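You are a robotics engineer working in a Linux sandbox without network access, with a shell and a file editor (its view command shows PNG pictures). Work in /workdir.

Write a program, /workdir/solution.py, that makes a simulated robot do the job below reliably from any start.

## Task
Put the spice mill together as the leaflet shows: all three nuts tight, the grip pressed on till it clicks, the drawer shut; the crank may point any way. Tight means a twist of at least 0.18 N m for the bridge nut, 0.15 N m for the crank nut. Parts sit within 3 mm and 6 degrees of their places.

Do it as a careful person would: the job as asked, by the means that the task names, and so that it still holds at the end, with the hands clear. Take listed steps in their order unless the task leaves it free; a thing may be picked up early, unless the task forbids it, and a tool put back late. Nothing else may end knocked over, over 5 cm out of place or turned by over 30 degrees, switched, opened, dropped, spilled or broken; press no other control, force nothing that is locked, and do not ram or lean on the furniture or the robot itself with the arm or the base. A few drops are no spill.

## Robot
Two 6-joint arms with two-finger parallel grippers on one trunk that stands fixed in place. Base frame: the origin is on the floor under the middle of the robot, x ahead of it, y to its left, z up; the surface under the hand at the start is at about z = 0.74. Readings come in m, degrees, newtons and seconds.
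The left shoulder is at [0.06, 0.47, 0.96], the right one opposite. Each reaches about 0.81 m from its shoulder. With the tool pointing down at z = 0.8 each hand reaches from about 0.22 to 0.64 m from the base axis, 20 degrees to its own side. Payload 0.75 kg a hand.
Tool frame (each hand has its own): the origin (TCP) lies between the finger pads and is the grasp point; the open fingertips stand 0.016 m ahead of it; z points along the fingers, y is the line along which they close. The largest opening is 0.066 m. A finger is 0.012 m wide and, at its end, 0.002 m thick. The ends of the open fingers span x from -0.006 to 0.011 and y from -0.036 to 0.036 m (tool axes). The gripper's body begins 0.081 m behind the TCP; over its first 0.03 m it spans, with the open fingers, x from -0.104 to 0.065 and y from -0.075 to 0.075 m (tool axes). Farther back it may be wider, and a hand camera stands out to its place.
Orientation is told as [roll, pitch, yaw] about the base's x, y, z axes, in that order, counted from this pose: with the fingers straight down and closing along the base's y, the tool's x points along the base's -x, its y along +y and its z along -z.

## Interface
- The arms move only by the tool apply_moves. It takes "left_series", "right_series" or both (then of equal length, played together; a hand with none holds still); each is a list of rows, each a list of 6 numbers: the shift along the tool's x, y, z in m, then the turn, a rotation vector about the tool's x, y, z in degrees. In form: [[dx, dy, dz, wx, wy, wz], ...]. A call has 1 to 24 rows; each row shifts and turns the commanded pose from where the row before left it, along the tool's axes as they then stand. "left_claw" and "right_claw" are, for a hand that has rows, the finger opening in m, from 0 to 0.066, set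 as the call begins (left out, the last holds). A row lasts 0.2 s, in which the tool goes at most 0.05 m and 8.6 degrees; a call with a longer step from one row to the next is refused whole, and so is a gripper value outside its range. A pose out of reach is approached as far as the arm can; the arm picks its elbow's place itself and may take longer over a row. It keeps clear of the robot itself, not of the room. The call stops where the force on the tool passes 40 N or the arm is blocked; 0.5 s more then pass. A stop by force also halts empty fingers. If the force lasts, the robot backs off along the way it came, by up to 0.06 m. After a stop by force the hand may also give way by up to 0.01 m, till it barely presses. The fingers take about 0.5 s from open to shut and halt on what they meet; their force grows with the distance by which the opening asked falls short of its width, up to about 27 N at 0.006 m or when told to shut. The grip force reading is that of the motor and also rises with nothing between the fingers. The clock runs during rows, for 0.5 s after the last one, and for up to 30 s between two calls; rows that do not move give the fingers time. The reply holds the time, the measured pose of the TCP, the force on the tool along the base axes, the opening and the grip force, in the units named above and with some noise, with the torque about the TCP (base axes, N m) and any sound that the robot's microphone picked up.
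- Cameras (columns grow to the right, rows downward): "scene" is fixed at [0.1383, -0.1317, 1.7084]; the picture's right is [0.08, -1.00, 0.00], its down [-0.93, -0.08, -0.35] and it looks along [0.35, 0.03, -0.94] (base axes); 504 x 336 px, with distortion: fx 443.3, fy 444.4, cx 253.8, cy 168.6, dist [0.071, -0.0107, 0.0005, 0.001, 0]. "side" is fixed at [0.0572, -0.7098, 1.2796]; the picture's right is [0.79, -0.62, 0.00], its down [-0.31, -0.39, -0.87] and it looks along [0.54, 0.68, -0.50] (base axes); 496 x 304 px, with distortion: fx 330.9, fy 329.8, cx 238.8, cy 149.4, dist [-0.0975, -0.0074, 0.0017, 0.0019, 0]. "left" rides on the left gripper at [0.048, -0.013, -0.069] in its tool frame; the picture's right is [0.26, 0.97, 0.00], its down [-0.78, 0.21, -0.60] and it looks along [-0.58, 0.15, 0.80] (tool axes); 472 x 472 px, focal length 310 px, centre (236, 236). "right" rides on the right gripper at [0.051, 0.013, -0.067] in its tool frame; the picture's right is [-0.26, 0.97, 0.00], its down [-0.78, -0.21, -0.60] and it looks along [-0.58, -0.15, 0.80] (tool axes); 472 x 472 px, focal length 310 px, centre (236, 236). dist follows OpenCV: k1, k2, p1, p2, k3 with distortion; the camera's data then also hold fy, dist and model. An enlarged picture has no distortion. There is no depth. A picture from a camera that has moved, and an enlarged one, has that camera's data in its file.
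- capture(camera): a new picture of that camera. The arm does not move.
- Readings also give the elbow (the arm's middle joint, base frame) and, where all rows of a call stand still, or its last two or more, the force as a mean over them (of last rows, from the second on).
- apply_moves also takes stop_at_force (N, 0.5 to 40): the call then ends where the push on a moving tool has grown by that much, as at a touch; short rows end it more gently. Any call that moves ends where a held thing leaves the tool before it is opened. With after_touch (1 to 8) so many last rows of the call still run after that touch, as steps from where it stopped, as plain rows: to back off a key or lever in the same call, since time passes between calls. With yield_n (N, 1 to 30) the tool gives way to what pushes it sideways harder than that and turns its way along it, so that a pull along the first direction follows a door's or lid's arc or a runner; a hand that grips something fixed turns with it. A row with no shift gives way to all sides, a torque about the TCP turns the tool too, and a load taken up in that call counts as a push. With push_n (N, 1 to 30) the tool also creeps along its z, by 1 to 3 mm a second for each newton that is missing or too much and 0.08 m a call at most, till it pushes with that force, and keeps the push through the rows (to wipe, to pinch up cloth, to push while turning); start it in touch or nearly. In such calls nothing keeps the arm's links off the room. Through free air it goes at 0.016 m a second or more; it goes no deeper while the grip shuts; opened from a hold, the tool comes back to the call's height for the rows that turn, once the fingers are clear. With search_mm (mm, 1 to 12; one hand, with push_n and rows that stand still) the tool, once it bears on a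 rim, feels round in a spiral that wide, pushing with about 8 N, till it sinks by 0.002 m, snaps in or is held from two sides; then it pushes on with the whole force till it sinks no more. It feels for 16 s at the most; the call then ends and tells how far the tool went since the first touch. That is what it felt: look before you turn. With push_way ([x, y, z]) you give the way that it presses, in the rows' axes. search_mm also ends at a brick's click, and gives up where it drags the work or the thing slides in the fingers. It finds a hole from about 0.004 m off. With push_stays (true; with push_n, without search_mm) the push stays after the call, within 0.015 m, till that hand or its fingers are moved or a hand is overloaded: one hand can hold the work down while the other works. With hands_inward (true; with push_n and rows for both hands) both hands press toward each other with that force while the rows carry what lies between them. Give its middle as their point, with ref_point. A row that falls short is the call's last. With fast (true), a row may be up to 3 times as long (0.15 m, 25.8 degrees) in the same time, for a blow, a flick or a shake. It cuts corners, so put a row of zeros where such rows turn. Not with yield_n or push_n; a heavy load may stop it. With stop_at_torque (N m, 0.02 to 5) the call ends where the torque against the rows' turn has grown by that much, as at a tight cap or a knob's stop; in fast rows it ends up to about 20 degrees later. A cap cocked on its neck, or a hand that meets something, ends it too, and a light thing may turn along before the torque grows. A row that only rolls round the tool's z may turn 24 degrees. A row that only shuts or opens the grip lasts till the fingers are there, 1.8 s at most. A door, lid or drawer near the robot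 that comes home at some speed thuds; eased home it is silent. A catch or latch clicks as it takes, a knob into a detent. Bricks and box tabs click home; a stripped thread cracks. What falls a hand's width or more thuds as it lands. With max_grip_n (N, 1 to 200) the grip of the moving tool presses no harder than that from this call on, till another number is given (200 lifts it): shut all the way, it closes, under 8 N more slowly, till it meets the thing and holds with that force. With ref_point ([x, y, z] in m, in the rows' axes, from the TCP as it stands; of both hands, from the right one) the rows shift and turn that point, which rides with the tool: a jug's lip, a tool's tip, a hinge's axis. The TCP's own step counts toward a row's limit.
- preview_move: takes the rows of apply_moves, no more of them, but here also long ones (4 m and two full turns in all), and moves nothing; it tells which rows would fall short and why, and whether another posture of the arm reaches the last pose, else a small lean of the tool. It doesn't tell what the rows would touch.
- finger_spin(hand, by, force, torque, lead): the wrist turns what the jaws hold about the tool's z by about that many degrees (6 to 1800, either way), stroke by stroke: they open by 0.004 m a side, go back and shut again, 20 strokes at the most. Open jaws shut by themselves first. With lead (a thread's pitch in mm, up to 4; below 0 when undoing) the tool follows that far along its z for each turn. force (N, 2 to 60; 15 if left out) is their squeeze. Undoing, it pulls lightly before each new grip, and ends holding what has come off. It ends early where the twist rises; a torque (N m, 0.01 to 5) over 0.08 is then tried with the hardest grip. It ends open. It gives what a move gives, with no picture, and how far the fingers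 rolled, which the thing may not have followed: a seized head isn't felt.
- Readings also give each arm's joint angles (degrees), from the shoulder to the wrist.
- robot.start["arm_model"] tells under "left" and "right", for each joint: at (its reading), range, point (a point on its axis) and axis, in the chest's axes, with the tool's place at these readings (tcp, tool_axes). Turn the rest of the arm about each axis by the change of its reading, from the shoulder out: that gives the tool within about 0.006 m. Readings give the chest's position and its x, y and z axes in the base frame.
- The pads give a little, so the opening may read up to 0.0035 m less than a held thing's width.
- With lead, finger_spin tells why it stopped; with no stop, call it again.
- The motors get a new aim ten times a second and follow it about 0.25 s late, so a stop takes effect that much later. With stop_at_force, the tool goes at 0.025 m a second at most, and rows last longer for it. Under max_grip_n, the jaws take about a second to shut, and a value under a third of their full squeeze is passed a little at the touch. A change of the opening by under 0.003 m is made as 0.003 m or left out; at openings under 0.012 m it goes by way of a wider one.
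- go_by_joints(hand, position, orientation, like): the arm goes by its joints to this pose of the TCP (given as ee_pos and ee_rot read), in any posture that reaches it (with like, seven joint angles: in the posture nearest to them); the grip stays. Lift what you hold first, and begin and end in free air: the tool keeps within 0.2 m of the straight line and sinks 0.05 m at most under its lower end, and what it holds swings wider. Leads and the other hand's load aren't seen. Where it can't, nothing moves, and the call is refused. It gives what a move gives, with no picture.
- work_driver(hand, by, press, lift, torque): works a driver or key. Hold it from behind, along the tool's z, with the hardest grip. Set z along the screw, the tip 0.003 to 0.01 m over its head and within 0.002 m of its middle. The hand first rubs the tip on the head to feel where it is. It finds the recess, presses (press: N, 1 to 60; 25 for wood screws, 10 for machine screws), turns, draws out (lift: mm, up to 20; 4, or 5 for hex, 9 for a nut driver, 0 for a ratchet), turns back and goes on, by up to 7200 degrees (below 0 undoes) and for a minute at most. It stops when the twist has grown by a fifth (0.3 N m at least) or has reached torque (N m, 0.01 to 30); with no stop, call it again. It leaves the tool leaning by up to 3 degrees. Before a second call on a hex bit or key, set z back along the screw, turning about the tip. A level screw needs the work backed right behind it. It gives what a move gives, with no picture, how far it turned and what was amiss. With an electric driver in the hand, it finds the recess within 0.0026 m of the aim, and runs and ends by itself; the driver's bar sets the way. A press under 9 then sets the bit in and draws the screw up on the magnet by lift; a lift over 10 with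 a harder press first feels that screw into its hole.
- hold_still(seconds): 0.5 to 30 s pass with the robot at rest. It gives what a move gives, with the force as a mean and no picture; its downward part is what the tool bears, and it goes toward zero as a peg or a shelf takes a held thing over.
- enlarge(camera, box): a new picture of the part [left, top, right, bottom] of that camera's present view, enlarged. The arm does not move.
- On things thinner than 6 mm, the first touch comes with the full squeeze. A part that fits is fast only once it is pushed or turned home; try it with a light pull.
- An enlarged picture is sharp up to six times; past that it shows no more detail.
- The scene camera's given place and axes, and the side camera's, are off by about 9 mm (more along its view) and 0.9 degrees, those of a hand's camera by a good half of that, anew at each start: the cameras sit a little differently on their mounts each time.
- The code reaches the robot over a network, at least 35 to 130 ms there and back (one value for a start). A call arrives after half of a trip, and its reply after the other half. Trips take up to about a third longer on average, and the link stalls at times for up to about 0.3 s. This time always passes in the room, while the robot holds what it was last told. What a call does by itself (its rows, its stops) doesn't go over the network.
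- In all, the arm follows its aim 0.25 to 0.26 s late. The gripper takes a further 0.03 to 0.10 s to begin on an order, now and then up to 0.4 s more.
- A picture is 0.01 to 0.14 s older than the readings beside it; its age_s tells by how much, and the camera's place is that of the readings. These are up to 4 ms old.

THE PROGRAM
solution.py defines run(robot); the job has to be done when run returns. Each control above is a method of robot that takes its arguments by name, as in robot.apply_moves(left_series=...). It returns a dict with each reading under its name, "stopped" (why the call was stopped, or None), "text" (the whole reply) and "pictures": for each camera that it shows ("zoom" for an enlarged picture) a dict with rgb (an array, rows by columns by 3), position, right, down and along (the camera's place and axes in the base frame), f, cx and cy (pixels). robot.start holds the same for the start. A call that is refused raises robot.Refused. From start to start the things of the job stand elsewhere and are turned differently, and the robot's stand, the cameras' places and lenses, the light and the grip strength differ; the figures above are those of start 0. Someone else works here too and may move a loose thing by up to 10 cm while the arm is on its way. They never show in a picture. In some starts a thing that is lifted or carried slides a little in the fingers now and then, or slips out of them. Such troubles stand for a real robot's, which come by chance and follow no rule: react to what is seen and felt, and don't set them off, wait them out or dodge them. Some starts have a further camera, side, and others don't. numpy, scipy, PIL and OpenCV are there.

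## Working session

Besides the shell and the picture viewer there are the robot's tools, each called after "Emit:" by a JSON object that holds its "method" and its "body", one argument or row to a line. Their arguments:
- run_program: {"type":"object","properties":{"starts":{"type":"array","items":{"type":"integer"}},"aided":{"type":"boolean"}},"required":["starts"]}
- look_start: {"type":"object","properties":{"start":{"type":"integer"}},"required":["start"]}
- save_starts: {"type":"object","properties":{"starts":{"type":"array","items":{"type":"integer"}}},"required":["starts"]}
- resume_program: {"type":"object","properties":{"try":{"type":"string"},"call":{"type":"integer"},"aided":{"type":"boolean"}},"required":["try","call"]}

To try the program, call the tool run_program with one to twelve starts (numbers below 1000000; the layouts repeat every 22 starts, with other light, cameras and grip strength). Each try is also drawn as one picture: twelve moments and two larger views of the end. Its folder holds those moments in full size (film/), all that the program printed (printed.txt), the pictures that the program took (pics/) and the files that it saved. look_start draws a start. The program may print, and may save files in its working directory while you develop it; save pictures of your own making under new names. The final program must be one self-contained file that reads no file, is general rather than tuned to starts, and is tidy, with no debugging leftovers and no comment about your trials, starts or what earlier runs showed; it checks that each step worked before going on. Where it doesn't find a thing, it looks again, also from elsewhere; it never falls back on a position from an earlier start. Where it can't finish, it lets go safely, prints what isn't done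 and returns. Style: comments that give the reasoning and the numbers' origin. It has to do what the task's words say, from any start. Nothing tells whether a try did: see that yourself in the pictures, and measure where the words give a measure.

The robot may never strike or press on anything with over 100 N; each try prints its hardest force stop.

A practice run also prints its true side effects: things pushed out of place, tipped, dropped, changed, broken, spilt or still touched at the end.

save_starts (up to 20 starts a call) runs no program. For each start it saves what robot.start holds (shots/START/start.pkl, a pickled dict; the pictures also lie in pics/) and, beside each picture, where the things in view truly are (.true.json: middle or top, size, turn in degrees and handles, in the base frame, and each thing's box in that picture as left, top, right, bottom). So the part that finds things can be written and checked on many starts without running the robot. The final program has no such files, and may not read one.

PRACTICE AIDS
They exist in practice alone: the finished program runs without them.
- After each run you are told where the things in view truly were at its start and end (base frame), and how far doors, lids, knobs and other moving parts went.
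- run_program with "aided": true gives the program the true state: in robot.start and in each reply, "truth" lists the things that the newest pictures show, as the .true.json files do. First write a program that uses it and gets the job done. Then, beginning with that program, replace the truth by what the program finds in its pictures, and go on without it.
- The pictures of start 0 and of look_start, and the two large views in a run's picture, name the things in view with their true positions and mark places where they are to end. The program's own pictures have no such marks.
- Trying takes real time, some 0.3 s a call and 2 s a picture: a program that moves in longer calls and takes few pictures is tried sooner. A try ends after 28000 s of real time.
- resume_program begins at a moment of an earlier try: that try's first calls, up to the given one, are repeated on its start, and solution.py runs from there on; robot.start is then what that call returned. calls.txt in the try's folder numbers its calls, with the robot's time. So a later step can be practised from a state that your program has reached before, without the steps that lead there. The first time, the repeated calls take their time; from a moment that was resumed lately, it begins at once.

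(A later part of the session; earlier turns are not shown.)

Emit:
{"method": "run_program", "body": {
  "starts": [89,68,47,48],
  "aided": true
}}

```text
start 89: the program ran to its end; ended at 1924 s after 1252 calls; force stops 0; side effects: none; picture: runs/051_start89/film.png
truly, at the start (base frame, m): spice drawer middle [0.336, 0.236, 0.756], turned -79.0 degrees; burr spindle middle [0.487, 0.167, 0.805], turned -69.0 degrees; ring burr middle [0.342, 0.135, 0.753], turned -93.0 degrees; copper hopper middle [0.629, 0.295, 0.757], turned -1.0 degrees; mill bridge middle [0.232, -0.13, 0.747], turned 91.0 degrees; mill crank middle [0.482, -0.087, 0.752], turned 174.0 degrees; bridge nut middle [0.418, -0.256, 0.748], turned 110.0 degrees; bridge nut middle [0.364, -0.071, 0.748], turned -103.0 degrees; crank nut middle [0.303, -0.078, 0.749], turned 134.0 degrees; crank grip middle [0.559, 0.013, 0.752], turned 128.0 degrees; spindle block middle [0.487, 0.167, 0.749], turned -69.0 degrees; leaflet middle [0.726, -0.056, 0.873], turned -87.0 degrees
truly, at the end (base frame, m): spice drawer middle [0.471, 0.03, 0.764], turned -90.0 degrees; burr spindle middle [0.487, 0.03, 0.846], turned 28.0 degrees; ring burr middle [0.487, 0.03, 0.811], turned -79.0 degrees; copper hopper middle [0.487, 0.03, 0.831], turned -50.0 degrees; mill bridge middle [0.487, 0.03, 0.855], turned 90.0 degrees; mill crank middle [0.453, 0.023, 0.896], turned -167.0 degrees; bridge nut middle [0.487, -0.018, 0.87], turned -166.0 degrees; bridge nut middle [0.487, 0.078, 0.87], turned -21.0 degrees; crank nut middle [0.486, 0.03, 0.905], turned -109.0 degrees; crank grip middle [0.418, 0.015, 0.91], turned -65.0 degrees; drip dish middle [0.287, 0.59, 0.748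], turned -90.0 degrees; steel infuser middle [0.397, 0.56, 0.763], turned -90.0 degrees; small oak shelf middle [0.389, 0.71, 0.747], turned -90.0 degrees; cacao vial middle [0.477, -0.67, 0.784], turned -69.0 degrees; water tank middle [0.527, 0.64, 0.791], turned -90.0 degrees; drip nozzle middle [0.521, 0.56, 0.768], turned -90.0 degrees
3 -0.09 15.19 -0.26 -0.42  0.18] 0 [-0.2 -0.2  2.6]
    sink [ 0.8   0.2  14.97 -0.44  0.43  0.71] 2.8 [-0.7  0.7  7.8]
  LEFT grip 15.5 15.0 [ 0.8   0.2  14.97 -0.44  0.43  0.71]
   see 1217 mill 0.00 n0 d [0. 0. 0. 0. 0. 0.]
   see 1217 crank 0.68 n135 d [-1.09 -0.97 -0.98  0.27 -0.11 -3.58]
   see 1218 grip 0.94 n222 d [-0.01  0.01  0.    0.02  0.02  0.39]
   see 1218 grip 0.95 n222 d [-0.01  0.01  0.    0.02  0.02  0.39]
    sink [-1.01 -2.92 14.22 -0.75 -1.1  -0.38] 8.9 [-1.1  0.2 -1.3]
    sink [-0.91 -3.23 14.72 -0.79 -1.3  -0.44] 12.4 [-1.3  1.4 -0.2]
    sink [-1.17 -2.81 14.14 -0.61 -1.18 -0.52] 14.8 [-1.1  1.6  0.2]
    sink [-1.2  -3.41 14.29 -0.74 -1.4  -0.69] 17.9 [-0.1  1.   1. ]
    sink [-1.06 -3.38 10.67 -0.62 -0.8  -0.5 ] 0 [-1.4  1.3  0.2]
    sink [ 0.33 -0.44  7.79  0.05 -0.33 -0.18] 0 [-1.2  0.3  0. ]
    sink [ 0.19 -0.62  6.66  0.    0.1  -0.02] 0 [-0.4 -0.1  0.4]
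    sink [-0.38 -1.01  5.79 -0.17  0.05 -0.14] 2.1 [0.5 0.3 1.1]
    sink [ 0.33 -0.49  1.85 -0.08  0.16 -0.14] 0 [ 0.3 -0.7  2. ]
    sink [ 0.51 -0.18  0.47  0.01  0.19 -0.04] 0 [ 0.5 -0.7  0.6]
    sink [-0.73  0.56 16.93 -0.    0.26 -0.05] 0 [ 1.4 -0.2  0.1]
    sink [ 0.97  0.92 13.03  0.18 -0.33  0.19] 0 [ 1.  -0.6  1.2]
    sink [ 1.45  0.33  9.86  0.08 -0.29  0.19] 0 [-0.2  0.1  0.2]
    sink [ 1.1   0.65  7.95  0.13 -0.4   0.13] 0 [ 0.7 -1.3  0.3]
    sink [ 1.    0.47  4.6   0.12 -0.33  0.13] 0 [ 0.  -1.1  0.7]
    sink [ 0.91  0.37  3.43 -0.06 -0.38  0.11] 0 [ 1.2 -0.9  2. ]
    sink [ 0.31 -0.93  2.55 -0.31 -0.51 -0.03] 2.1 [0.  0.2 2.2]
    sink [ 0.03 -1.74  2.29 -0.56 -0.65 -0.08] 4.9 [-0.6  0.6  6. ]
  LEFT grip 15.5 2.3 [ 0.03 -1.74  2.29 -0.56 -0.65 -0.08]
   see 1237 grip 0.96 n221 d [-0.04  0.05  0.01  0.07  0.03 -0.68]
   see 1237 grip 0.96 n221 d [-0.04  0.06  0.01  0.07  0.04 -0.71]
  FOLLOWED [-0.03 -1.74  2.72 -0.42 -0.62 -0.75]
    press [ 0.14  0.76 -6.    0.21  0.31  0.37] [-1.9  1.  11.5] 
    press [-0.04  1.44 -6.    0.31  0.22 -0.01] [-0.8 -1.5 13.5] 
   ! 1240 {'heard': 'snap'}
    press [-0.22  2.15 -6.    0.52  0.47  0.07] [-0.5 -2.4 18.8] snap
   see 1247 mill 1.00 n13 d [ 0.89  0.33  0.29 -0.03  0.08  0.11]
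   see 1247 grip 0.43 n47 d [ 0.1   0.18 -2.17 -0.19 -0.41  0.  ]
   see 1248 mill 1.00 n12 d [ 0.94  0.38  0.28 -0.03  0.03  0.06]
   see 1248 grip 1.00 n54 d [-2.75  7.11  0.86  0.74 -0.46  0.  ]
  SEATED grip 1.0 54 [-2.75  7.11  0.86  0.74 -0.46  0.  ]
CHECKPOINT 12 call 1249 t 1916.3 wall 1626
END t 1924.2 calls 1252 wall 1630

start 68: the program ran to its end; ended at 2235 s after 1442 calls; force stops 0; side effects: none; picture: runs/051_start68/film.png
truly, at the start (base frame, m): spice drawer middle [0.43, 0.13, 0.756], turned -1.0 degrees; burr spindle middle [0.65, 0.093, 0.805], turned -110.0 degrees; ring burr middle [0.428, 0.034, 0.753], turned -105.0 degrees; copper hopper middle [0.532, 0.274, 0.757], turned -27.0 degrees; mill bridge middle [0.584, -0.367, 0.747], turned 26.0 degrees; mill crank middle [0.445, -0.393, 0.752], turned 41.0 degrees; bridge nut middle [0.414, -0.096, 0.748], turned -99.0 degrees; bridge nut middle [0.667, -0.165, 0.748], turned 102.0 degrees; crank nut middle [0.45, -0.025, 0.749], turned -145.0 degrees; crank grip middle [0.478, -0.208, 0.752], turned -173.0 degrees
truly, at the end (base frame, m): spice drawer middle [0.571, -0.07, 0.764], turned -90.0 degrees; burr spindle middle [0.587, -0.07, 0.846], turned 149.0 degrees; ring burr middle [0.587, -0.07, 0.811], turned -114.0 degrees; copper hopper middle [0.586, -0.069, 0.831], turned -113.0 degrees; mill bridge middle [0.586, -0.069, 0.855], turned 90.0 degrees; mill crank middle [0.557, -0.052, 0.896], turned 149.0 degrees; bridge nut middle [0.587, -0.022, 0.87], turned 24.0 degrees; bridge nut middle [0.587, -0.118, 0.87], turned 45.0 degrees; crank nut middle [0.587, -0.07, 0.905], turned 24.0 degrees; crank grip middle [0.527, -0.033, 0.91],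 turned 152.0 degrees; drip dish middle [0.387, 0.49, 0.748], turned -90.0 degrees; tank lid middle [0.372, 0.67, 0.753], turned -90.0 degrees; small oak shelf middle [0.489, 0.61, 0.747], turned -90.0 degrees; steel infuser middle [0.497, 0.46, 0.763], turned -90.0 degrees
23 13.83 -0.28 -0.41  0.45] 8.2 [-2.4 -2.2  5.5]
  LEFT grip 15.5 13.8 [-0.08  1.23 13.83 -0.28 -0.41  0.45]
   see 1397 mill 0.00 n0 d [0. 0. 0. 0. 0. 0.]
   see 1397 crank 0.76 n108 d [ 0.01 -1.2   0.05 -0.11 -0.1   2.  ]
   see 1398 grip 0.95 n221 d [-0.06  0.    0.    0.01  0.17  0.06]
   see 1398 grip 0.95 n221 d [-0.06  0.    0.    0.01  0.17  0.06]
    sink [ 2.02  0.74  7.58  0.38 -0.13 -0.3 ] 2.4 [ 2.1  4.2 -2.4]
    sink [ 2.12  0.34  6.79  0.41 -0.14 -0.31] 4.6 [1.5 3.  0.2]
    sink [ 2.23  0.44  7.19  0.4  -0.24 -0.21] 8.0 [ 0.7  1.1 -1.3]
    sink [ 2.22  0.35  7.09  0.47 -0.25 -0.32] 10.9 [0.8 1.2 0.4]
    sink [ 2.22  0.35  7.09  0.6  -0.26 -0.34] 13.9 [ 0.8  1.1 -0.5]
    sink [ 2.12  0.25  6.69  0.64 -0.17 -0.25] 16.5 [-0.7 -0.9  0.3]
    sink [ 2.01  0.24  5.79  0.39 -0.04 -0.3 ] 18.6 [-1.3 -1.7  0.6]
    sink [ 2.22  0.54  4.9   0.41 -0.14 -0.21] 20.7 [-1.3 -0.7  0.7]
    sink [ 2.51 -0.06  3.51  0.45 -0.05 -0.31] 0 [-0.2  0.2  1.5]
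    sink [ 1.59 -1.3  -2.94 -0.25  0.3  -0.29] 0 [1.4 1.6 1.6]
    sink [ 0.41  0.67 13.79  0.23 -0.05  0.03] 2.7 [-2.5 -3.2  1.3]
    sink [-0.39  1.46 10.21 -0.05 -0.13 -0.13] 0 [-1.7 -2.   0.8]
    sink [-0.3   1.56  8.21 -0.04 -0.03 -0.23] 0 [-1.8 -1.8 -0.1]
    sink [-0.07  1.67  7.43  0.11 -0.35 -0.15] 2.2 [-0.3  1.4  1.4]
    sink [-0.18  1.67  5.93  0.14 -0.26 -0.26] 0 [-0.1  0.6  0.7]
    sink [-0.17  1.57  2.16  0.15 -0.27 -0.16] 0 [-0.6 -0.3  1. ]
    sink [-1.24  3.05  0.28 -0.15 -0.35  0.09] 0 [-2.  -1.5  2.7]
  LEFT grip 15.5 0.3 [-1.24  3.05  0.28 -0.15 -0.35  0.09]
   see 1422 grip 0.96 n221 d [-0.   -0.   -0.   -0.02 -0.03  0.15]
   see 1422 grip 0.97 n221 d [-0.   -0.    0.   -0.02 -0.03  0.15]
  FOLLOWED [-1.46  3.07  0.78 -0.14 -0.47  0.29]
    press [ 0.83 -1.55 -6.    0.07  0.23 -0.14] [-1.   1.   5.9] 
    press [ 0.3  -2.18 -6.   -0.09  0.51 -0.19] [-1.8 -0.3  9. ] 
    press [ 0.15 -2.43 -6.   -0.04  0.5  -0.25] [-1.7  2.8 11.4] 
    press [ 0.13 -2.58 -6.   -0.17  0.67 -0.27] [ 0.   2.6 14.2] 
   ! 1427 {'heard': 'snap'}
    press [ 0.14 -2.5  -6.   -0.44  0.6  -0.23] [-1.   2.8 16.1] snap
   see 1435 mill 0.75 n9 d [-0.03 -0.37  0.18 -0.02  0.   -0.02]
   see 1435 grip 0.19 n58 d [-0.01  0.02 -0.94 -0.31 -0.04 -0.  ]
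   see 1436 mill 0.70 n11 d [ 0.08 -0.46  0.28 -0.01 -0.01 -0.01]
   see 1436 grip 0.99 n65 d [-7.42 -7.91  0.72  0.04 -0.25 -0.  ]
  SEATED grip 0.99 65 [-7.42 -7.91  0.72  0.04 -0.25 -0.  ]
CHECKPOINT 12 call 1437 t 2224.6 wall 1883
END t 2235.3 calls 1442 wall 1889

start 47: the program ran to its end; ended at 1900 s after 1249 calls; force stops 0; side effects: none; picture: runs/051_start47/film.png
truly, at the start (base frame, m): spice drawer middle [0.536, 0.288, 0.756], turned 7.0 degrees; burr spindle middle [0.496, 0.01, 0.805], turned -52.0 degrees; ring burr middle [0.399, -0.066, 0.753], turned 110.0 degrees; copper hopper middle [0.365, 0.092, 0.757], turned 173.0 degrees; mill bridge middle [0.578, -0.244, 0.747], turned 19.0 degrees; mill crank middle [0.371, -0.19, 0.752], turned 77.0 degrees; bridge nut middle [0.52, -0.442, 0.748], turned 135.0 degrees; bridge nut middle [0.548, -0.346, 0.748], turned 171.0 degrees; crank nut middle [0.596, -0.311, 0.749], turned 102.0 degrees; crank grip middle [0.402, -0.362, 0.752], turned -99.0 degrees; spindle block middle [0.496, 0.01, 0.749], turned -52.0 degrees
truly, at the end (base frame, m): spice drawer middle [0.571, -0.12, 0.764], turned -90.0 degrees; burr spindle middle [0.587, -0.12, 0.845], turned 12.0 degrees; ring burr middle [0.587, -0.12, 0.811], turned -161.0 degrees; copper hopper middle [0.587, -0.12, 0.831], turned 143.0 degrees; mill bridge middle [0.587, -0.12, 0.855], turned 90.0 degrees; mill crank middle [0.566, -0.095, 0.896], turned 129.0 degrees; bridge nut middle [0.587, -0.072, 0.87], turned 131.0 degrees; bridge nut middle [0.587, -0.168, 0.87], turned 101.0 degrees; crank nut middle [0.587, -0.12, 0.905], turned -141.0 degrees; crank grip middle [0.543, -0.067, 0.911], turned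 -111.0 degrees; tank lid middle [0.372, 0.62, 0.753], turned -90.0 degrees; drip dish middle [0.387, 0.44, 0.748], turned -90.0 degrees; small oak shelf middle [0.489, 0.56, 0.747], turned -90.0 degrees
3 -0.24  0.58  0.02] 0 [ 3.5  3.3 -1.4]
    sink [ 0.55  0.2  22.54  0.06 -0.38  0.11] 3.3 [ 0.5 -0.2  0.5]
    sink [ 0.76  0.3  22.83  0.12 -0.45  0.  ] 6.6 [-1.  -0.4 -0.6]
    sink [ 0.55  0.1  22.54  0.05 -0.38  0.  ] 9.3 [-0.3 -1.2  0.4]
    sink [ 0.85  0.61 22.13  0.23 -0.35 -0.06] 11.9 [0.5 0.4 0.6]
    sink [ 0.53  0.51 17.18 -0.06  0.06  0.01] 0 [-1.  -1.7  1.5]
    sink [ 0.84  0.63 16.25  0.2  -0.1  -0.03] 2.1 [0.1 0.1 2.8]
    sink [ 1.26  1.03 16.12  0.36 -0.37  0.  ] 4.9 [-0.4  0.3  5.4]
  LEFT grip 15.5 16.1 [ 1.26  1.03 16.12  0.36 -0.37  0.  ]
   see 1212 mill 1.00 n2 d [-0.79 -0.48 -0.78 -0.08 -0.01  0.  ]
   see 1212 crank 0.73 n177 d [ 0.48 -0.48 -0.52  0.08 -0.08  2.41]
   see 1213 grip 0.95 n208 d [-0.02 -0.03 -0.   -0.06  0.03  0.82]
   see 1213 grip 0.95 n208 d [-0.02 -0.03 -0.   -0.06  0.03  0.82]
    sink [ 0.31  1.67  3.72  0.12 -0.02 -0.03] 0 [3.  2.4 0. ]
    sink [-0.11 -1.3   0.83  0.01  0.    0.11] 0 [ 3.8  2.9 -1.3]
    sink [-0.3   0.56 23.1   0.16 -0.27  0.14] 2.5 [-0.8 -0.7 -0.5]
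    sink [-0.84  0.05 19.46 -0.2   0.21  0.21] 0 [-2.8 -1.3 -0.3]
    sink [ 0.06  0.69 17.35  0.15  0.28  0.08] 0 [-1.2 -2.   0.5]
    sink [ 0.9   1.39 16.8   0.39 -0.18  0.04] 2.4 [0.1 1.  2.4]
    sink [ 1.13  2.2  16.46  0.62 -0.52  0.07] 5.1 [0.3 1.4 4.6]
    sink [ 0.61  0.49 11.11  0.27 -0.16  0.07] 0 [ 0.6 -0.3  1.4]
    sink [ 0.13 -0.13  6.32  0.02 -0.12  0.03] 0 [-1.7 -1.5  0.6]
    sink [-0.66  0.42  3.45 -0.37  0.05  0.09] 0 [-2.2 -1.1  1.5]
    sink [-0.16  0.84  3.23 -0.07  0.07 -0.11] 2.8 [-0.8  0.3  2.5]
    sink [ 0.66  1.77  3.    0.21 -0.22 -0.01] 5.5 [-1.2  1.3  3. ]
    sink [ 0.65  2.08  2.7   0.17 -0.26  0.23] 8.3 [0.1 1.2 5.1]
  LEFT grip 15.5 2.7 [ 0.65  2.08  2.7   0.17 -0.26  0.23]
   see 1233 grip 0.95 n211 d [-0.09 -0.08  0.01 -0.11  0.04  0.64]
   see 1233 grip 0.95 n211 d [-0.1  -0.08  0.01 -0.11  0.04  0.64]
  FOLLOWED [ 1.23  2.27  2.36  0.09 -0.23  1.02]
    press [-0.59 -1.08 -6.   -0.04  0.12 -0.51] [-1.4 -0.6  8.1] 
    press [-0.63 -1.4  -6.   -0.15  0.2  -0.21] [-0.2  0.8 13.9] 
    press [-1.36 -1.86 -6.   -0.45  0.61 -0.19] [ 0.9  2.2 16. ] 
   ! 1237 {'heard': 'snap'}
    press [-1.27 -1.76 -6.   -0.57  0.63 -0.11] [ 0.2  1.2 17.5] snap
   see 1245 mill 0.71 n38 d [ 0.41 -0.48 -0.42 -0.14 -0.04  0.02]
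   see 1245 grip 0.50 n46 d [-0.87  0.24 -3.63 -0.02 -0.01 -0.  ]
  SEATED grip 0.5 46 [-0.87  0.24 -3.63 -0.02 -0.01 -0.  ]
CHECKPOINT 12 call 1246 t 1892.8 wall 1604
END t 1899.8 calls 1249 wall 1608

start 48: the program ran to its end; ended at 2436 s after 1641 calls; force stops 0; side effects: none; picture: runs/051_start48/film.png
truly, at the start (base frame, m): spice drawer middle [0.524, -0.171, 0.756], turned 22.0 degrees; burr spindle middle [0.697, 0.129, 0.805], turned -90.0 degrees; ring burr middle [0.487, 0.367, 0.753], turned -27.0 degrees; copper hopper middle [0.543, 0.259, 0.757], turned -71.0 degrees; mill bridge middle [0.638, -0.199, 0.747], turned -85.0 degrees; mill crank middle [0.469, 0.136, 0.752], turned 64.0 degrees; bridge nut middle [0.492, -0.322, 0.748], turned 177.0 degrees; bridge nut middle [0.559, -0.314, 0.748], turned 114.0 degrees; crank nut middle [0.44, -0.237, 0.749], turned 49.0 degrees; crank grip middle [0.397, -0.133, 0.752], turned 170.0 degrees; spindle block middle [0.697, 0.129, 0.749], turned -90.0 degrees
truly, at the end (base frame, m): spice drawer middle [0.571, -0.019, 0.764], turned -90.0 degrees; burr spindle middle [0.587, -0.02, 0.846], turned 154.0 degrees; ring burr middle [0.586, -0.02, 0.811], turned 30.0 degrees; copper hopper middle [0.585, -0.02, 0.831], turned -105.0 degrees; mill bridge middle [0.586, -0.02, 0.855], turned -90.0 degrees; mill crank middle [0.577, 0.013, 0.896], turned 105.0 degrees; bridge nut middle [0.587, -0.068, 0.87], turned -54.0 degrees; bridge nut middle [0.587, 0.028, 0.87], turned -36.0 degrees; crank nut middle [0.587, -0.02, 0.905], turned 8.0 degrees; crank grip middle [0.567, 0.048, 0.91], turned 55.0 degrees; drip dish middle [0.387, 0.54, 0.748], turned -90.0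 degrees; tank lid middle [0.372, 0.72, 0.753], turned -90.0 degrees; steel infuser middle [0.497, 0.51, 0.763], turned -90.0 degrees; small oak shelf middle [0.489, 0.66, 0.747], turned -90.0 degrees
.5 15.8 [ 1.18  1.74 15.83  0.19  0.03  0.2 ]
   see 1600 mill 0.00 n0 d [0. 0. 0. 0. 0. 0.]
   see 1600 crank 0.94 n101 d [-0.37 -0.15  0.31  0.02 -0.1  -0.1 ]
   see 1601 grip 0.93 n200 d [-0.01  0.01  0.01 -0.26  0.44  1.14]
   see 1601 grip 0.94 n214 d [ 0.    0.03 -0.   -0.13  0.44 -2.25]
    sink [ 0.08  0.24  6.02 -0.61  0.33 -0.02] 0 [ 5.5  6.  -0.5]
    sink [-1.44 -0.88  2.62 -0.57  0.54 -0.09] 0 [ 4.6  4.8 -0.1]
    sink [ 0.09  0.58  5.26  0.13 -0.02 -0.09] 5.6 [ 2.6  2.3 -0.4]
    sink [ 0.5   0.9   4.74  0.36 -0.21 -0.09] 8.1 [ 3.6  4.  -0.3]
    sink [ 0.3   0.69  4.85  0.28 -0.15 -0.19] 11.2 [ 1.9  1.6 -0.2]
    sink [ 0.09  0.49  4.75  0.24 -0.04 -0.11] 14.1 [-1.5 -2.  -0.6]
    sink [ 0.71  0.49  5.55  0.24 -0.2  -0.27] 17.9 [ 0.1 -0.2  0.5]
    sink [ 0.71  1.    4.93  0.4  -0.32 -0.17] 20.3 [1.1 1.3 1.4]
    sink [-0.82  1.18  4.05  0.25 -0.03  0.1 ] 22.4 [-0.5 -2.2  0.1]
    sink [-0.73  1.28  1.96  0.13  0.14  0.18] 0 [-1.7 -2.4  0.2]
    sink [ 0.39  0.26  0.28 -0.07  0.05 -0.27] 0 [-0.8  0.5  0.4]
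    sink [-0.25  0.34 16.78 -0.26 -0.03  0.11] 0 [1.3 0.1 0. ]
    sink [-0.99  0.87 15.28  0.01  0.32  0.26] 0 [-2.1 -1.2 -0.2]
    sink [ 0.43  0.06 11.2  -0.18  0.23 -0.08] 0 [-0.1 -0.1  1. ]
    sink [ 0.73  0.07  9.79 -0.07  0.05 -0.06] 0 [ 0.9 -0.2  0.3]
    sink [ 0.23 -0.15  5.5  -0.15  0.11 -0.06] 0 [0.4 0.4 0.3]
    sink [ 0.32 -0.74  3.4  -0.11  0.16 -0.08] 0 [1.  0.9 0.6]
    sink [ 0.13  0.36  2.39  0.13 -0.03 -0.08] 2.0 [0.9 1.  2. ]
    sink [ 0.14  0.85  1.82 -0.19  0.22 -0.19] 4.4 [-2.8 -2.7  3.4]
    sink [ 0.66  1.05  1.82 -0.11 -0.01 -0.35] 7.4 [-0.4 -0.6  4.3]
    sink [ 0.66  1.25  1.61 -0.19 -0.1  -0.1 ] 10.2 [-1.7 -2.2  6.4]
  LEFT grip 15.5 1.6 [ 0.66  1.25  1.61 -0.19 -0.1  -0.1 ]
   see 1623 grip 0.95 n207 d [-0.04 -0.05 -0.01 -0.02 -0.08 -0.33]
   see 1623 grip 0.95 n207 d [-0.04 -0.05 -0.01 -0.02 -0.08 -0.33]
  FOLLOWED [ 0.88  1.27  1.24 -0.21 -0.17 -0.43]
    press [-0.38 -0.71 -6.    0.11  0.08  0.21] [-0.7 -1.8  8.7] 
    press [-0.82 -0.89 -6.   -0.08  0.27  0.1 ] [-1.7 -0.6 11.5] 
    press [-1.03 -0.85 -6.   -0.25  0.37  0.11] [ 0.7  1.  14. ] 
   ! 1627 {'heard': 'snap'}
    press [-1.12 -1.01 -6.   -0.27  0.34 -0.04] [ 2.1  2.9 14.9] snap
   see 1636 mill 0.47 n4 d [ 0.08 -0.22 -0.04  0.    0.   -0.  ]
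   see 1636 grip 0.59 n46 d [-1.8   1.69 -1.26  0.62  0.71 -0.  ]
  SEATED grip 0.59 46 [-1.8   1.69 -1.26  0.62  0.71 -0.  ]
CHECKPOINT 12 call 1637 t 2427.7 wall 2076
END t 2436.3 calls 1641 wall 2081
```

```bash
cd /workdir; for s in 89 68 47 48; do echo == $s; grep -E "====|Trying|GAVE|  !" runs/051_start$s/printed.txt | grep -v "torque grew\|snap" | awk '/====/{l=$3" "$NF;next}{print l": "$0}' | cut -c1-170; done; grep -c . /tmp/mcA.txt /tmp/mcB.txt; grep -h "FAILED\|Error" /tmp/mcA.txt /tmp/mcB.txt | cut -c1-420
```

```text
== 89
1 94.0: Trying to put the drawer in: the drawer is not where it was.
3 197.3:    ! 260 {'stopped': 'stopped in row 16 (left hand): the held thing left the tool; the commanded pose is now the measured one', 'heard': 'thud', 'stopped in ro
3 197.3: Trying to stand the spindle in the body: the spindle slipped out of the fingers.
3 197.3: Trying to stand the spindle in the body: the grip is not where it was.
== 68
0 0:    ! 38 {'left hand out of reach, approached as far as the arm can': 'row 5 (row 5: the arm is stretched; short by 0.007 m and 0.0 degrees)'}
4 353.8: Trying to put the ring burr on: the ring did not go into its place.
5 515.8:    ! 455 {'left hand out of reach, approached as far as the arm can': 'row 9 (row 9: the arm is stretched; short by 0.005 m and 0.0 degrees)'}
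7 691.7: Trying to run the first bridge nut down: the nut is not where it was.
8 1071.1:    ! 865 {'stopped': 'stopped in row 1 (right hand): the held thing left the tool; the commanded pose is now the measured one', 'stopped in row 1 (right hand)'
8 1071.1:    ! 917 {'stopped': 'stopped in row 17 (right hand): the held thing left the tool; the commanded pose is now the measured one', 'stopped in row 17 (right hand
8 1071.1:    ! 931 {'stopped': 'stopped in row 18 (right hand): the held thing left the tool; the commanded pose is now the measured one', 'stopped in row 18 (right hand
8 1071.1:    ! 954 {'stopped': 'stopped in row 1 (right hand): the held thing left the tool; the commanded pose is now the measured one', 'stopped in row 1 (right hand)'
== 47
0 0:    ! 28 {'left hand out of reach, approached as far as the arm can': 'row 4 (row 4: the arm is stretched; short by 0.009 m and 0.0 degrees)'}
11 1447.0:    ! 1081 {'right hand out of reach, approached as far as the arm can': 'row 11 (row 11: the arm would meet the other arm; short by 0.0 m and 3.0 degrees)'}
11 1447.0:    ! 1087 {'right hand out of reach, approached as far as the arm can': 'row 11 (row 11: the arm would meet the other arm; short by 0.0 m and 5.0 degrees)'}
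11 1447.0:    ! 1107 {'right hand out of reach, approached as far as the arm can': 'row 18 (row 18: the arm would meet the other arm; short by 0.001 m and 4.0 degrees)'}
11 1447.0:    ! 1111 {'right hand out of reach, approached as far as the arm can': 'row 18 (row 18: the arm would meet the other arm; short by 0.001 m and 5.0 degrees)'}
11 1447.0:    ! 1114 {'right hand out of reach, approached as far as the arm can': 'row 18 (row 18: the arm would meet the other arm; short by 0.001 m and 4.0 degrees)'}
11 1447.0:    ! 1117 {'right hand out of reach, approached as far as the arm can': 'row 18 (row 18: the arm would meet the other arm; short by 0.001 m and 4.0 degrees)'}
11 1447.0:    ! 1124 {'right hand out of reach, approached as far as the arm can': 'row 18 (row 18: the arm would meet the other arm; short by 0.001 m and 6.0 degrees)'}
== 48
1 100.6:    ! 115 {'stopped': 'stopped in row 6 (right hand): the held thing left the tool; the commanded pose is now the measured one', 'stopped in row 6 (right hand)'
1 100.6: Trying to put the drawer in: the drawer slipped out of the fingers.
1 100.6: Trying to put the drawer in: the drawer is not where it seemed to be.
1 100.6: Trying to put the drawer in: the drawer is not where it was.
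1 100.6: Trying to put the drawer in: the drawer is not where it was.
1 100.6: Trying to put the drawer in: the drawer is not where it was.
1 100.6:    ! 319 {'stopped': 'stopped in row 1 (right hand): the held thing left the tool; the commanded pose is now the measured one', 'stopped in row 1 (right hand)'
1 100.6: Trying to put the drawer in: the drawer slipped out of the fingers.
5 737.9:    ! 603 {'stopped': 'stopped in row 7 (left hand): the held thing left the tool; the commanded pose is now the measured one', 'heard': 'thud', 'stopped in row
5 737.9: Trying to put the hopper on: the hopper slipped out of the fingers.
7 975.8:    ! 820 {'stopped': 'stopped in row 7 (left hand): the held thing left the tool; the commanded pose is now the measured one', 'stopped in row 7 (left hand)': 
7 975.8: Trying to run the first bridge nut down: the nut slipped out of the fingers.
10 1647.0:    ! 1147 {'stopped': 'stopped in row 4 (left hand): the held thing left the tool; the commanded pose is now the measured one', 'stopped in row 4 (left hand)':
10 1647.0: Trying to put the crank on: the crank slipped out of the fingers.
11 1758.0:    ! 1231 {'stopped': 'stopped in row 16 (right hand): the held thing left the tool; the commanded pose is now the measured one', 'heard': 'thud', 'stopped in 
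11 1758.0: Trying to tighten the crank nut: the cap slipped out of the fingers.
12 2287.1:    ! 1535 {'stopped': 'stopped in row 7 (right hand): the held thing left the tool; the commanded pose is now the measured one', 'heard': 'thud', 'stopped in r
12 2287.1: Trying to press the grip on: the grip slipped out of the fingers.
/tmp/mcA.txt:40
/tmp/mcB.txt:63
205 L5  *dropped crank(-175,3)/90 cra:L90:0.3>(-215,25)~70 dra:R30:1.0,1.1|| *dropped spindle(-61,124)/95 spi:L68:1.0,0.7| rin:L30:0.6,1.1| hop:L24:0.8,0.9| bri:R45:0.7,1.8| nut:L30:0.5,1.5/108| nut:R38:0.5,1.7/108| cra:L90:0.1>(-190,-25)~55 cra:L90:0.2>(-215,-25)~70 cra:L90:0.1>(-215,-25)~70 cra:L90:0.1>(-215,-25)~70 cra:L90:0.1>(-215,-25)~70 cra:L90:0.1>(-215,-25)~70 cra:L90:0.1>(-215,-25)~70 cra:L90:0.1>(-215,-25)
207 L7  dra:L10:0.3,1.5|| *dropped spindle(-6,136)/95 spi:L84:0.3>(-165,-50) spi:L52:1.0,0.5| rin:L30:0.2,1.0| hop:L14:0.6,1.2| *dropped bridge(-235,113)/90 bri:L90:0.1>(-165,-25)~55 bri:L90:0.3>(-190,-25)~70 bri:L90:0.1>(-190,-25)~70 bri:L90:0.1>(-190,-25)~70 bri:L90:0.1>(-190,-25)~70 bri:L90:0.1>(-190,-25)~70 bri:L90:0.1>(-190,-25)~70 bri:L90:0.1>(-190,-25)~70 xx no way was found to bring the bridge to the mill bri
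208 L8  gri:R96:0.4>(-240,25) dra:R30:0.2,1.0|| spi:L45:0.5,0.6| rin:L52:0.6,1.5| hop:L40:0.9,0.9| bri:R20:0.1>(-65,-325) bri:R52:1.7,2.1| nut:R20:0.3>(-165,0) nut:L38:0.5,2.5/72| nut:R38:0.6,2.0/96| *dropped crank(-90,115)/90 cra:L90:0.5>(-165,0)~70 cra:R90:0.4>(-165,-50)~55 cra:R90:0.2>(-190,-75)~70 cra:R90:0.1>(-190,-75)~70 cra:R90:0.1>(-190,-75)~70 cra:R90:0.1>(-190,-75)~70 cra:R90:0.1>(-190,-75)~70 cra:R90:0.1>(
213 L13 dra:R20:0.9,0.2|| spi:L52:0.5,1.0| rin:L20:0.0>(-215,125) rin:R20:0.0,0.8| hop:L53:1.0,1.2| *moved bridge(-114,62)/0 bri:R10:0.7,1.3| nut:R20:0.2,4.6/42| nut:R10:0.1,1.1/144| *dropped crank(10,-369)/90 cra:R90:0.1>(-165,100)~70 cra:R90:0.1>(-165,125)~55 cra:R90:0.4>(-165,100)~70 cra:R90:0.1>(-165,125)~55 cra:R90:0.4>(-165,100)~70 cra:R90:0.1>(-165,125)~55 cra:R90:0.4>(-165,100)~70 cra:R90:0.1>(-165,125)~55 xx
219 L19 dra:L10:1.2,1.1|| spi:L20:0.0,0.0| rin:L10:0.3,0.6| hop:L14:0.6,0.8| *dropped bridge(-143,-331)/90 bri:R90:0.3>(-140,-75)~55 bri:R90:0.1>(-140,-100)~70 bri:R90:0.3>(-140,-100)~55 bri:R90:0.2>(-140,-100)~70 bri:R90:0.3>(-140,-100)~55 bri:R90:0.2>(-140,-100)~70 bri:R90:0.3>(-140,-100)~55 bri:R90:0.2>(-140,-100)~70 xx no way was found to bring the bridge to the mill bri:R90:0.3>(-140,-100)~55 bri:R90:0.2>(-140,-
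224 L4  dra:R30:0.5,0.9|| PUSH bridgeR25:0.5(55,-180)>(51,-181) spi:L45:0.5,0.6| rin:L52:0.6,1.6| hop:L40:0.9,0.9| *dropped bridge(-34,-201)/90 bri:R90:0.4>(-190,0)~70 bri:R90:0.3>(-190,-0)~70 bri:R90:0.3>(-190,0)~70 bri:R90:0.3>(-190,-0)~70 bri:R90:0.3>(-190,0)~70 bri:R90:0.3>(-190,-0)~70 bri:R90:0.3>(-190,0)~70 bri:R90:0.3>(-190,-0)~70 xx no way was found to bring the bridge to the mill bri:R90:0.3>(-190,0)~70 bri:
243 L3  rin:L30:0.0>(-240,0) dra:L20:0.4>(-190,100) dra:R20:0.2,0.2|| spi:R30:0.1,0.1| rin:R30:0.5,1.1| hop:R24:0.6,0.7| *dropped bridge(-116,-91)/90 bri:R90:0.3>(-190,200)~55 bri:L90:0.2>(-190,200)~70 bri:L90:0.1>(-190,200)~70 bri:L90:0.1>(-190,200)~70 bri:L90:0.1>(-190,200)~70 bri:L90:0.1>(-190,200)~70 bri:L90:0.1>(-190,200)~70 bri:L90:0.1>(-190,200)~70 xx no way was found to bring the bridge to the mill bri:L90:0.
245 L5  *dropped crank(-100,40)/170 cra:L144:1.4>(-215,25)~90 dra:R30:1.0,1.2|| spi:L30:0.1,0.3| rin:L30:0.6,1.1| hop:L17:0.6,1.1| bri:R45:0.7,1.9| *dropped nut(-139,85)/90 nut:L45:0.4,2.9/66| nut:R45:0.6,1.4/108| cra:L90:0.3>(-190,-25)~70 cra:L90:0.1>(-190,-25)~70 cra:L90:0.1>(-190,-25)~70 cra:L90:0.1>(-190,-25)~70 cra:L90:0.1>(-190,-25)~70 cra:L90:0.1>(-190,-25)~70 cra:L90:0.1>(-190,-25)~70 cra:L90:0.1>(-190,-25)~7
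247 L7  dra:L10:0.2,1.6|| spi:L20:0.0,0.6| rin:L30:0.2,1.1| hop:L14:0.6,1.5| bri:L38:0.6,1.5| *dropped nut(-5,-92)/90 nut:R20:0.0>(-165,-25) nut:L30:0.4,1.5/114| PUSH nutR25:0.2(-5,-92)>(-18,-80) nut:R45:0.8,1.4/108| *dropped crank(-16,-88)/170 cra:R132:1.5>(-190,-50)~70 cra:R90:0.2>(-215,-25)~70 cra:R90:0.1>(-215,-25)~70 cra:R90:0.1>(-215,-25)~70 cra:R90:0.1>(-215,-25)~70 cra:R90:0.1>(-215,-25)~70 cra:R90:0.1>(-215,
```

```bash
cd /workdir && ls && wc -l src/*.py && wc -l /tmp/mcB.txt && grep -c FAILED /tmp/mcB.txt; grep FAILED /tmp/mcB.txt | cut -c1-250; ps aux | grep python | head
```

```text
build.py
dev
m2.py
mont.py
pics
runs
shots
show.sh
solution.py
src
src_041
src_043
src_048
src_049
src_ctx6
start0
    94 src/00_head.py
   136 src/10_shapes.py
   160 src/20_vision.py
   226 src/30_arm.py
   186 src/40_plan.py
   168 src/50_survey.py
   273 src/60_job.py
   273 src/70_handle.py
   247 src/75_clear.py
   316 src/80_steps.py
   314 src/90_job.py
  2393 total
65 /tmp/mcB.txt
9
205 L5  *dropped crank(-175,3)/90 cra:L90:0.3>(-215,25)~70 dra:R30:1.0,1.1|| *dropped spindle(-61,124)/95 spi:L68:1.0,0.7| rin:L30:0.6,1.1| hop:L24:0.8,0.9| bri:R45:0.7,1.8| nut:L30:0.5,1.5/108| nut:R38:0.5,1.7/108| cra:L90:0.1>(-190,-25)~55 cra:L90:
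207 L7  dra:L10:0.3,1.5|| *dropped spindle(-6,136)/95 spi:L84:0.3>(-165,-50) spi:L52:1.0,0.5| rin:L30:0.2,1.0| hop:L14:0.6,1.2| *dropped bridge(-235,113)/90 bri:L90:0.1>(-165,-25)~55 bri:L90:0.3>(-190,-25)~70 bri:L90:0.1>(-190,-25)~70 bri:L90:0.1>(-1
208 L8  gri:R96:0.4>(-240,25) dra:R30:0.2,1.0|| spi:L45:0.5,0.6| rin:L52:0.6,1.5| hop:L40:0.9,0.9| bri:R20:0.1>(-65,-325) bri:R52:1.7,2.1| nut:R20:0.3>(-165,0) nut:L38:0.5,2.5/72| nut:R38:0.6,2.0/96| *dropped crank(-90,115)/90 cra:L90:0.5>(-165,0)~70
213 L13 dra:R20:0.9,0.2|| spi:L52:0.5,1.0| rin:L20:0.0>(-215,125) rin:R20:0.0,0.8| hop:L53:1.0,1.2| *moved bridge(-114,62)/0 bri:R10:0.7,1.3| nut:R20:0.2,4.6/42| nut:R10:0.1,1.1/144| *dropped crank(10,-369)/90 cra:R90:0.1>(-165,100)~70 cra:R90:0.1>(-
219 L19 dra:L10:1.2,1.1|| spi:L20:0.0,0.0| rin:L10:0.3,0.6| hop:L14:0.6,0.8| *dropped bridge(-143,-331)/90 bri:R90:0.3>(-140,-75)~55 bri:R90:0.1>(-140,-100)~70 bri:R90:0.3>(-140,-100)~55 bri:R90:0.2>(-140,-100)~70 bri:R90:0.3>(-140,-100)~55 bri:R90:0
224 L4  dra:R30:0.5,0.9|| PUSH bridgeR25:0.5(55,-180)>(51,-181) spi:L45:0.5,0.6| rin:L52:0.6,1.6| hop:L40:0.9,0.9| *dropped bridge(-34,-201)/90 bri:R90:0.4>(-190,0)~70 bri:R90:0.3>(-190,-0)~70 bri:R90:0.3>(-190,0)~70 bri:R90:0.3>(-190,-0)~70 bri:R90:
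243 L3  rin:L30:0.0>(-240,0) dra:L20:0.4>(-190,100) dra:R20:0.2,0.2|| spi:R30:0.1,0.1| rin:R30:0.5,1.1| hop:R24:0.6,0.7| *dropped bridge(-116,-91)/90 bri:R90:0.3>(-190,200)~55 bri:L90:0.2>(-190,200)~70 bri:L90:0.1>(-190,200)~70 bri:L90:0.1>(-190,200)
245 L5  *dropped crank(-100,40)/170 cra:L144:1.4>(-215,25)~90 dra:R30:1.0,1.2|| spi:L30:0.1,0.3| rin:L30:0.6,1.1| hop:L17:0.6,1.1| bri:R45:0.7,1.9| *dropped nut(-139,85)/90 nut:L45:0.4,2.9/66| nut:R45:0.6,1.4/108| cra:L90:0.3>(-190,-25)~70 cra:L90:0.
247 L7  dra:L10:0.2,1.6|| spi:L20:0.0,0.6| rin:L30:0.2,1.1| hop:L14:0.6,1.5| bri:L38:0.6,1.5| *dropped nut(-5,-92)/90 nut:R20:0.0>(-165,-25) nut:L30:0.4,1.5/114| PUSH nutR25:0.2(-5,-92)>(-18,-80) nut:R45:0.8,1.4/108| *dropped crank(-16,-88)/170 cra:R
agent    12415  0.0  0.0   4320  2696 ?        S    17:43   0:00 grep python
```

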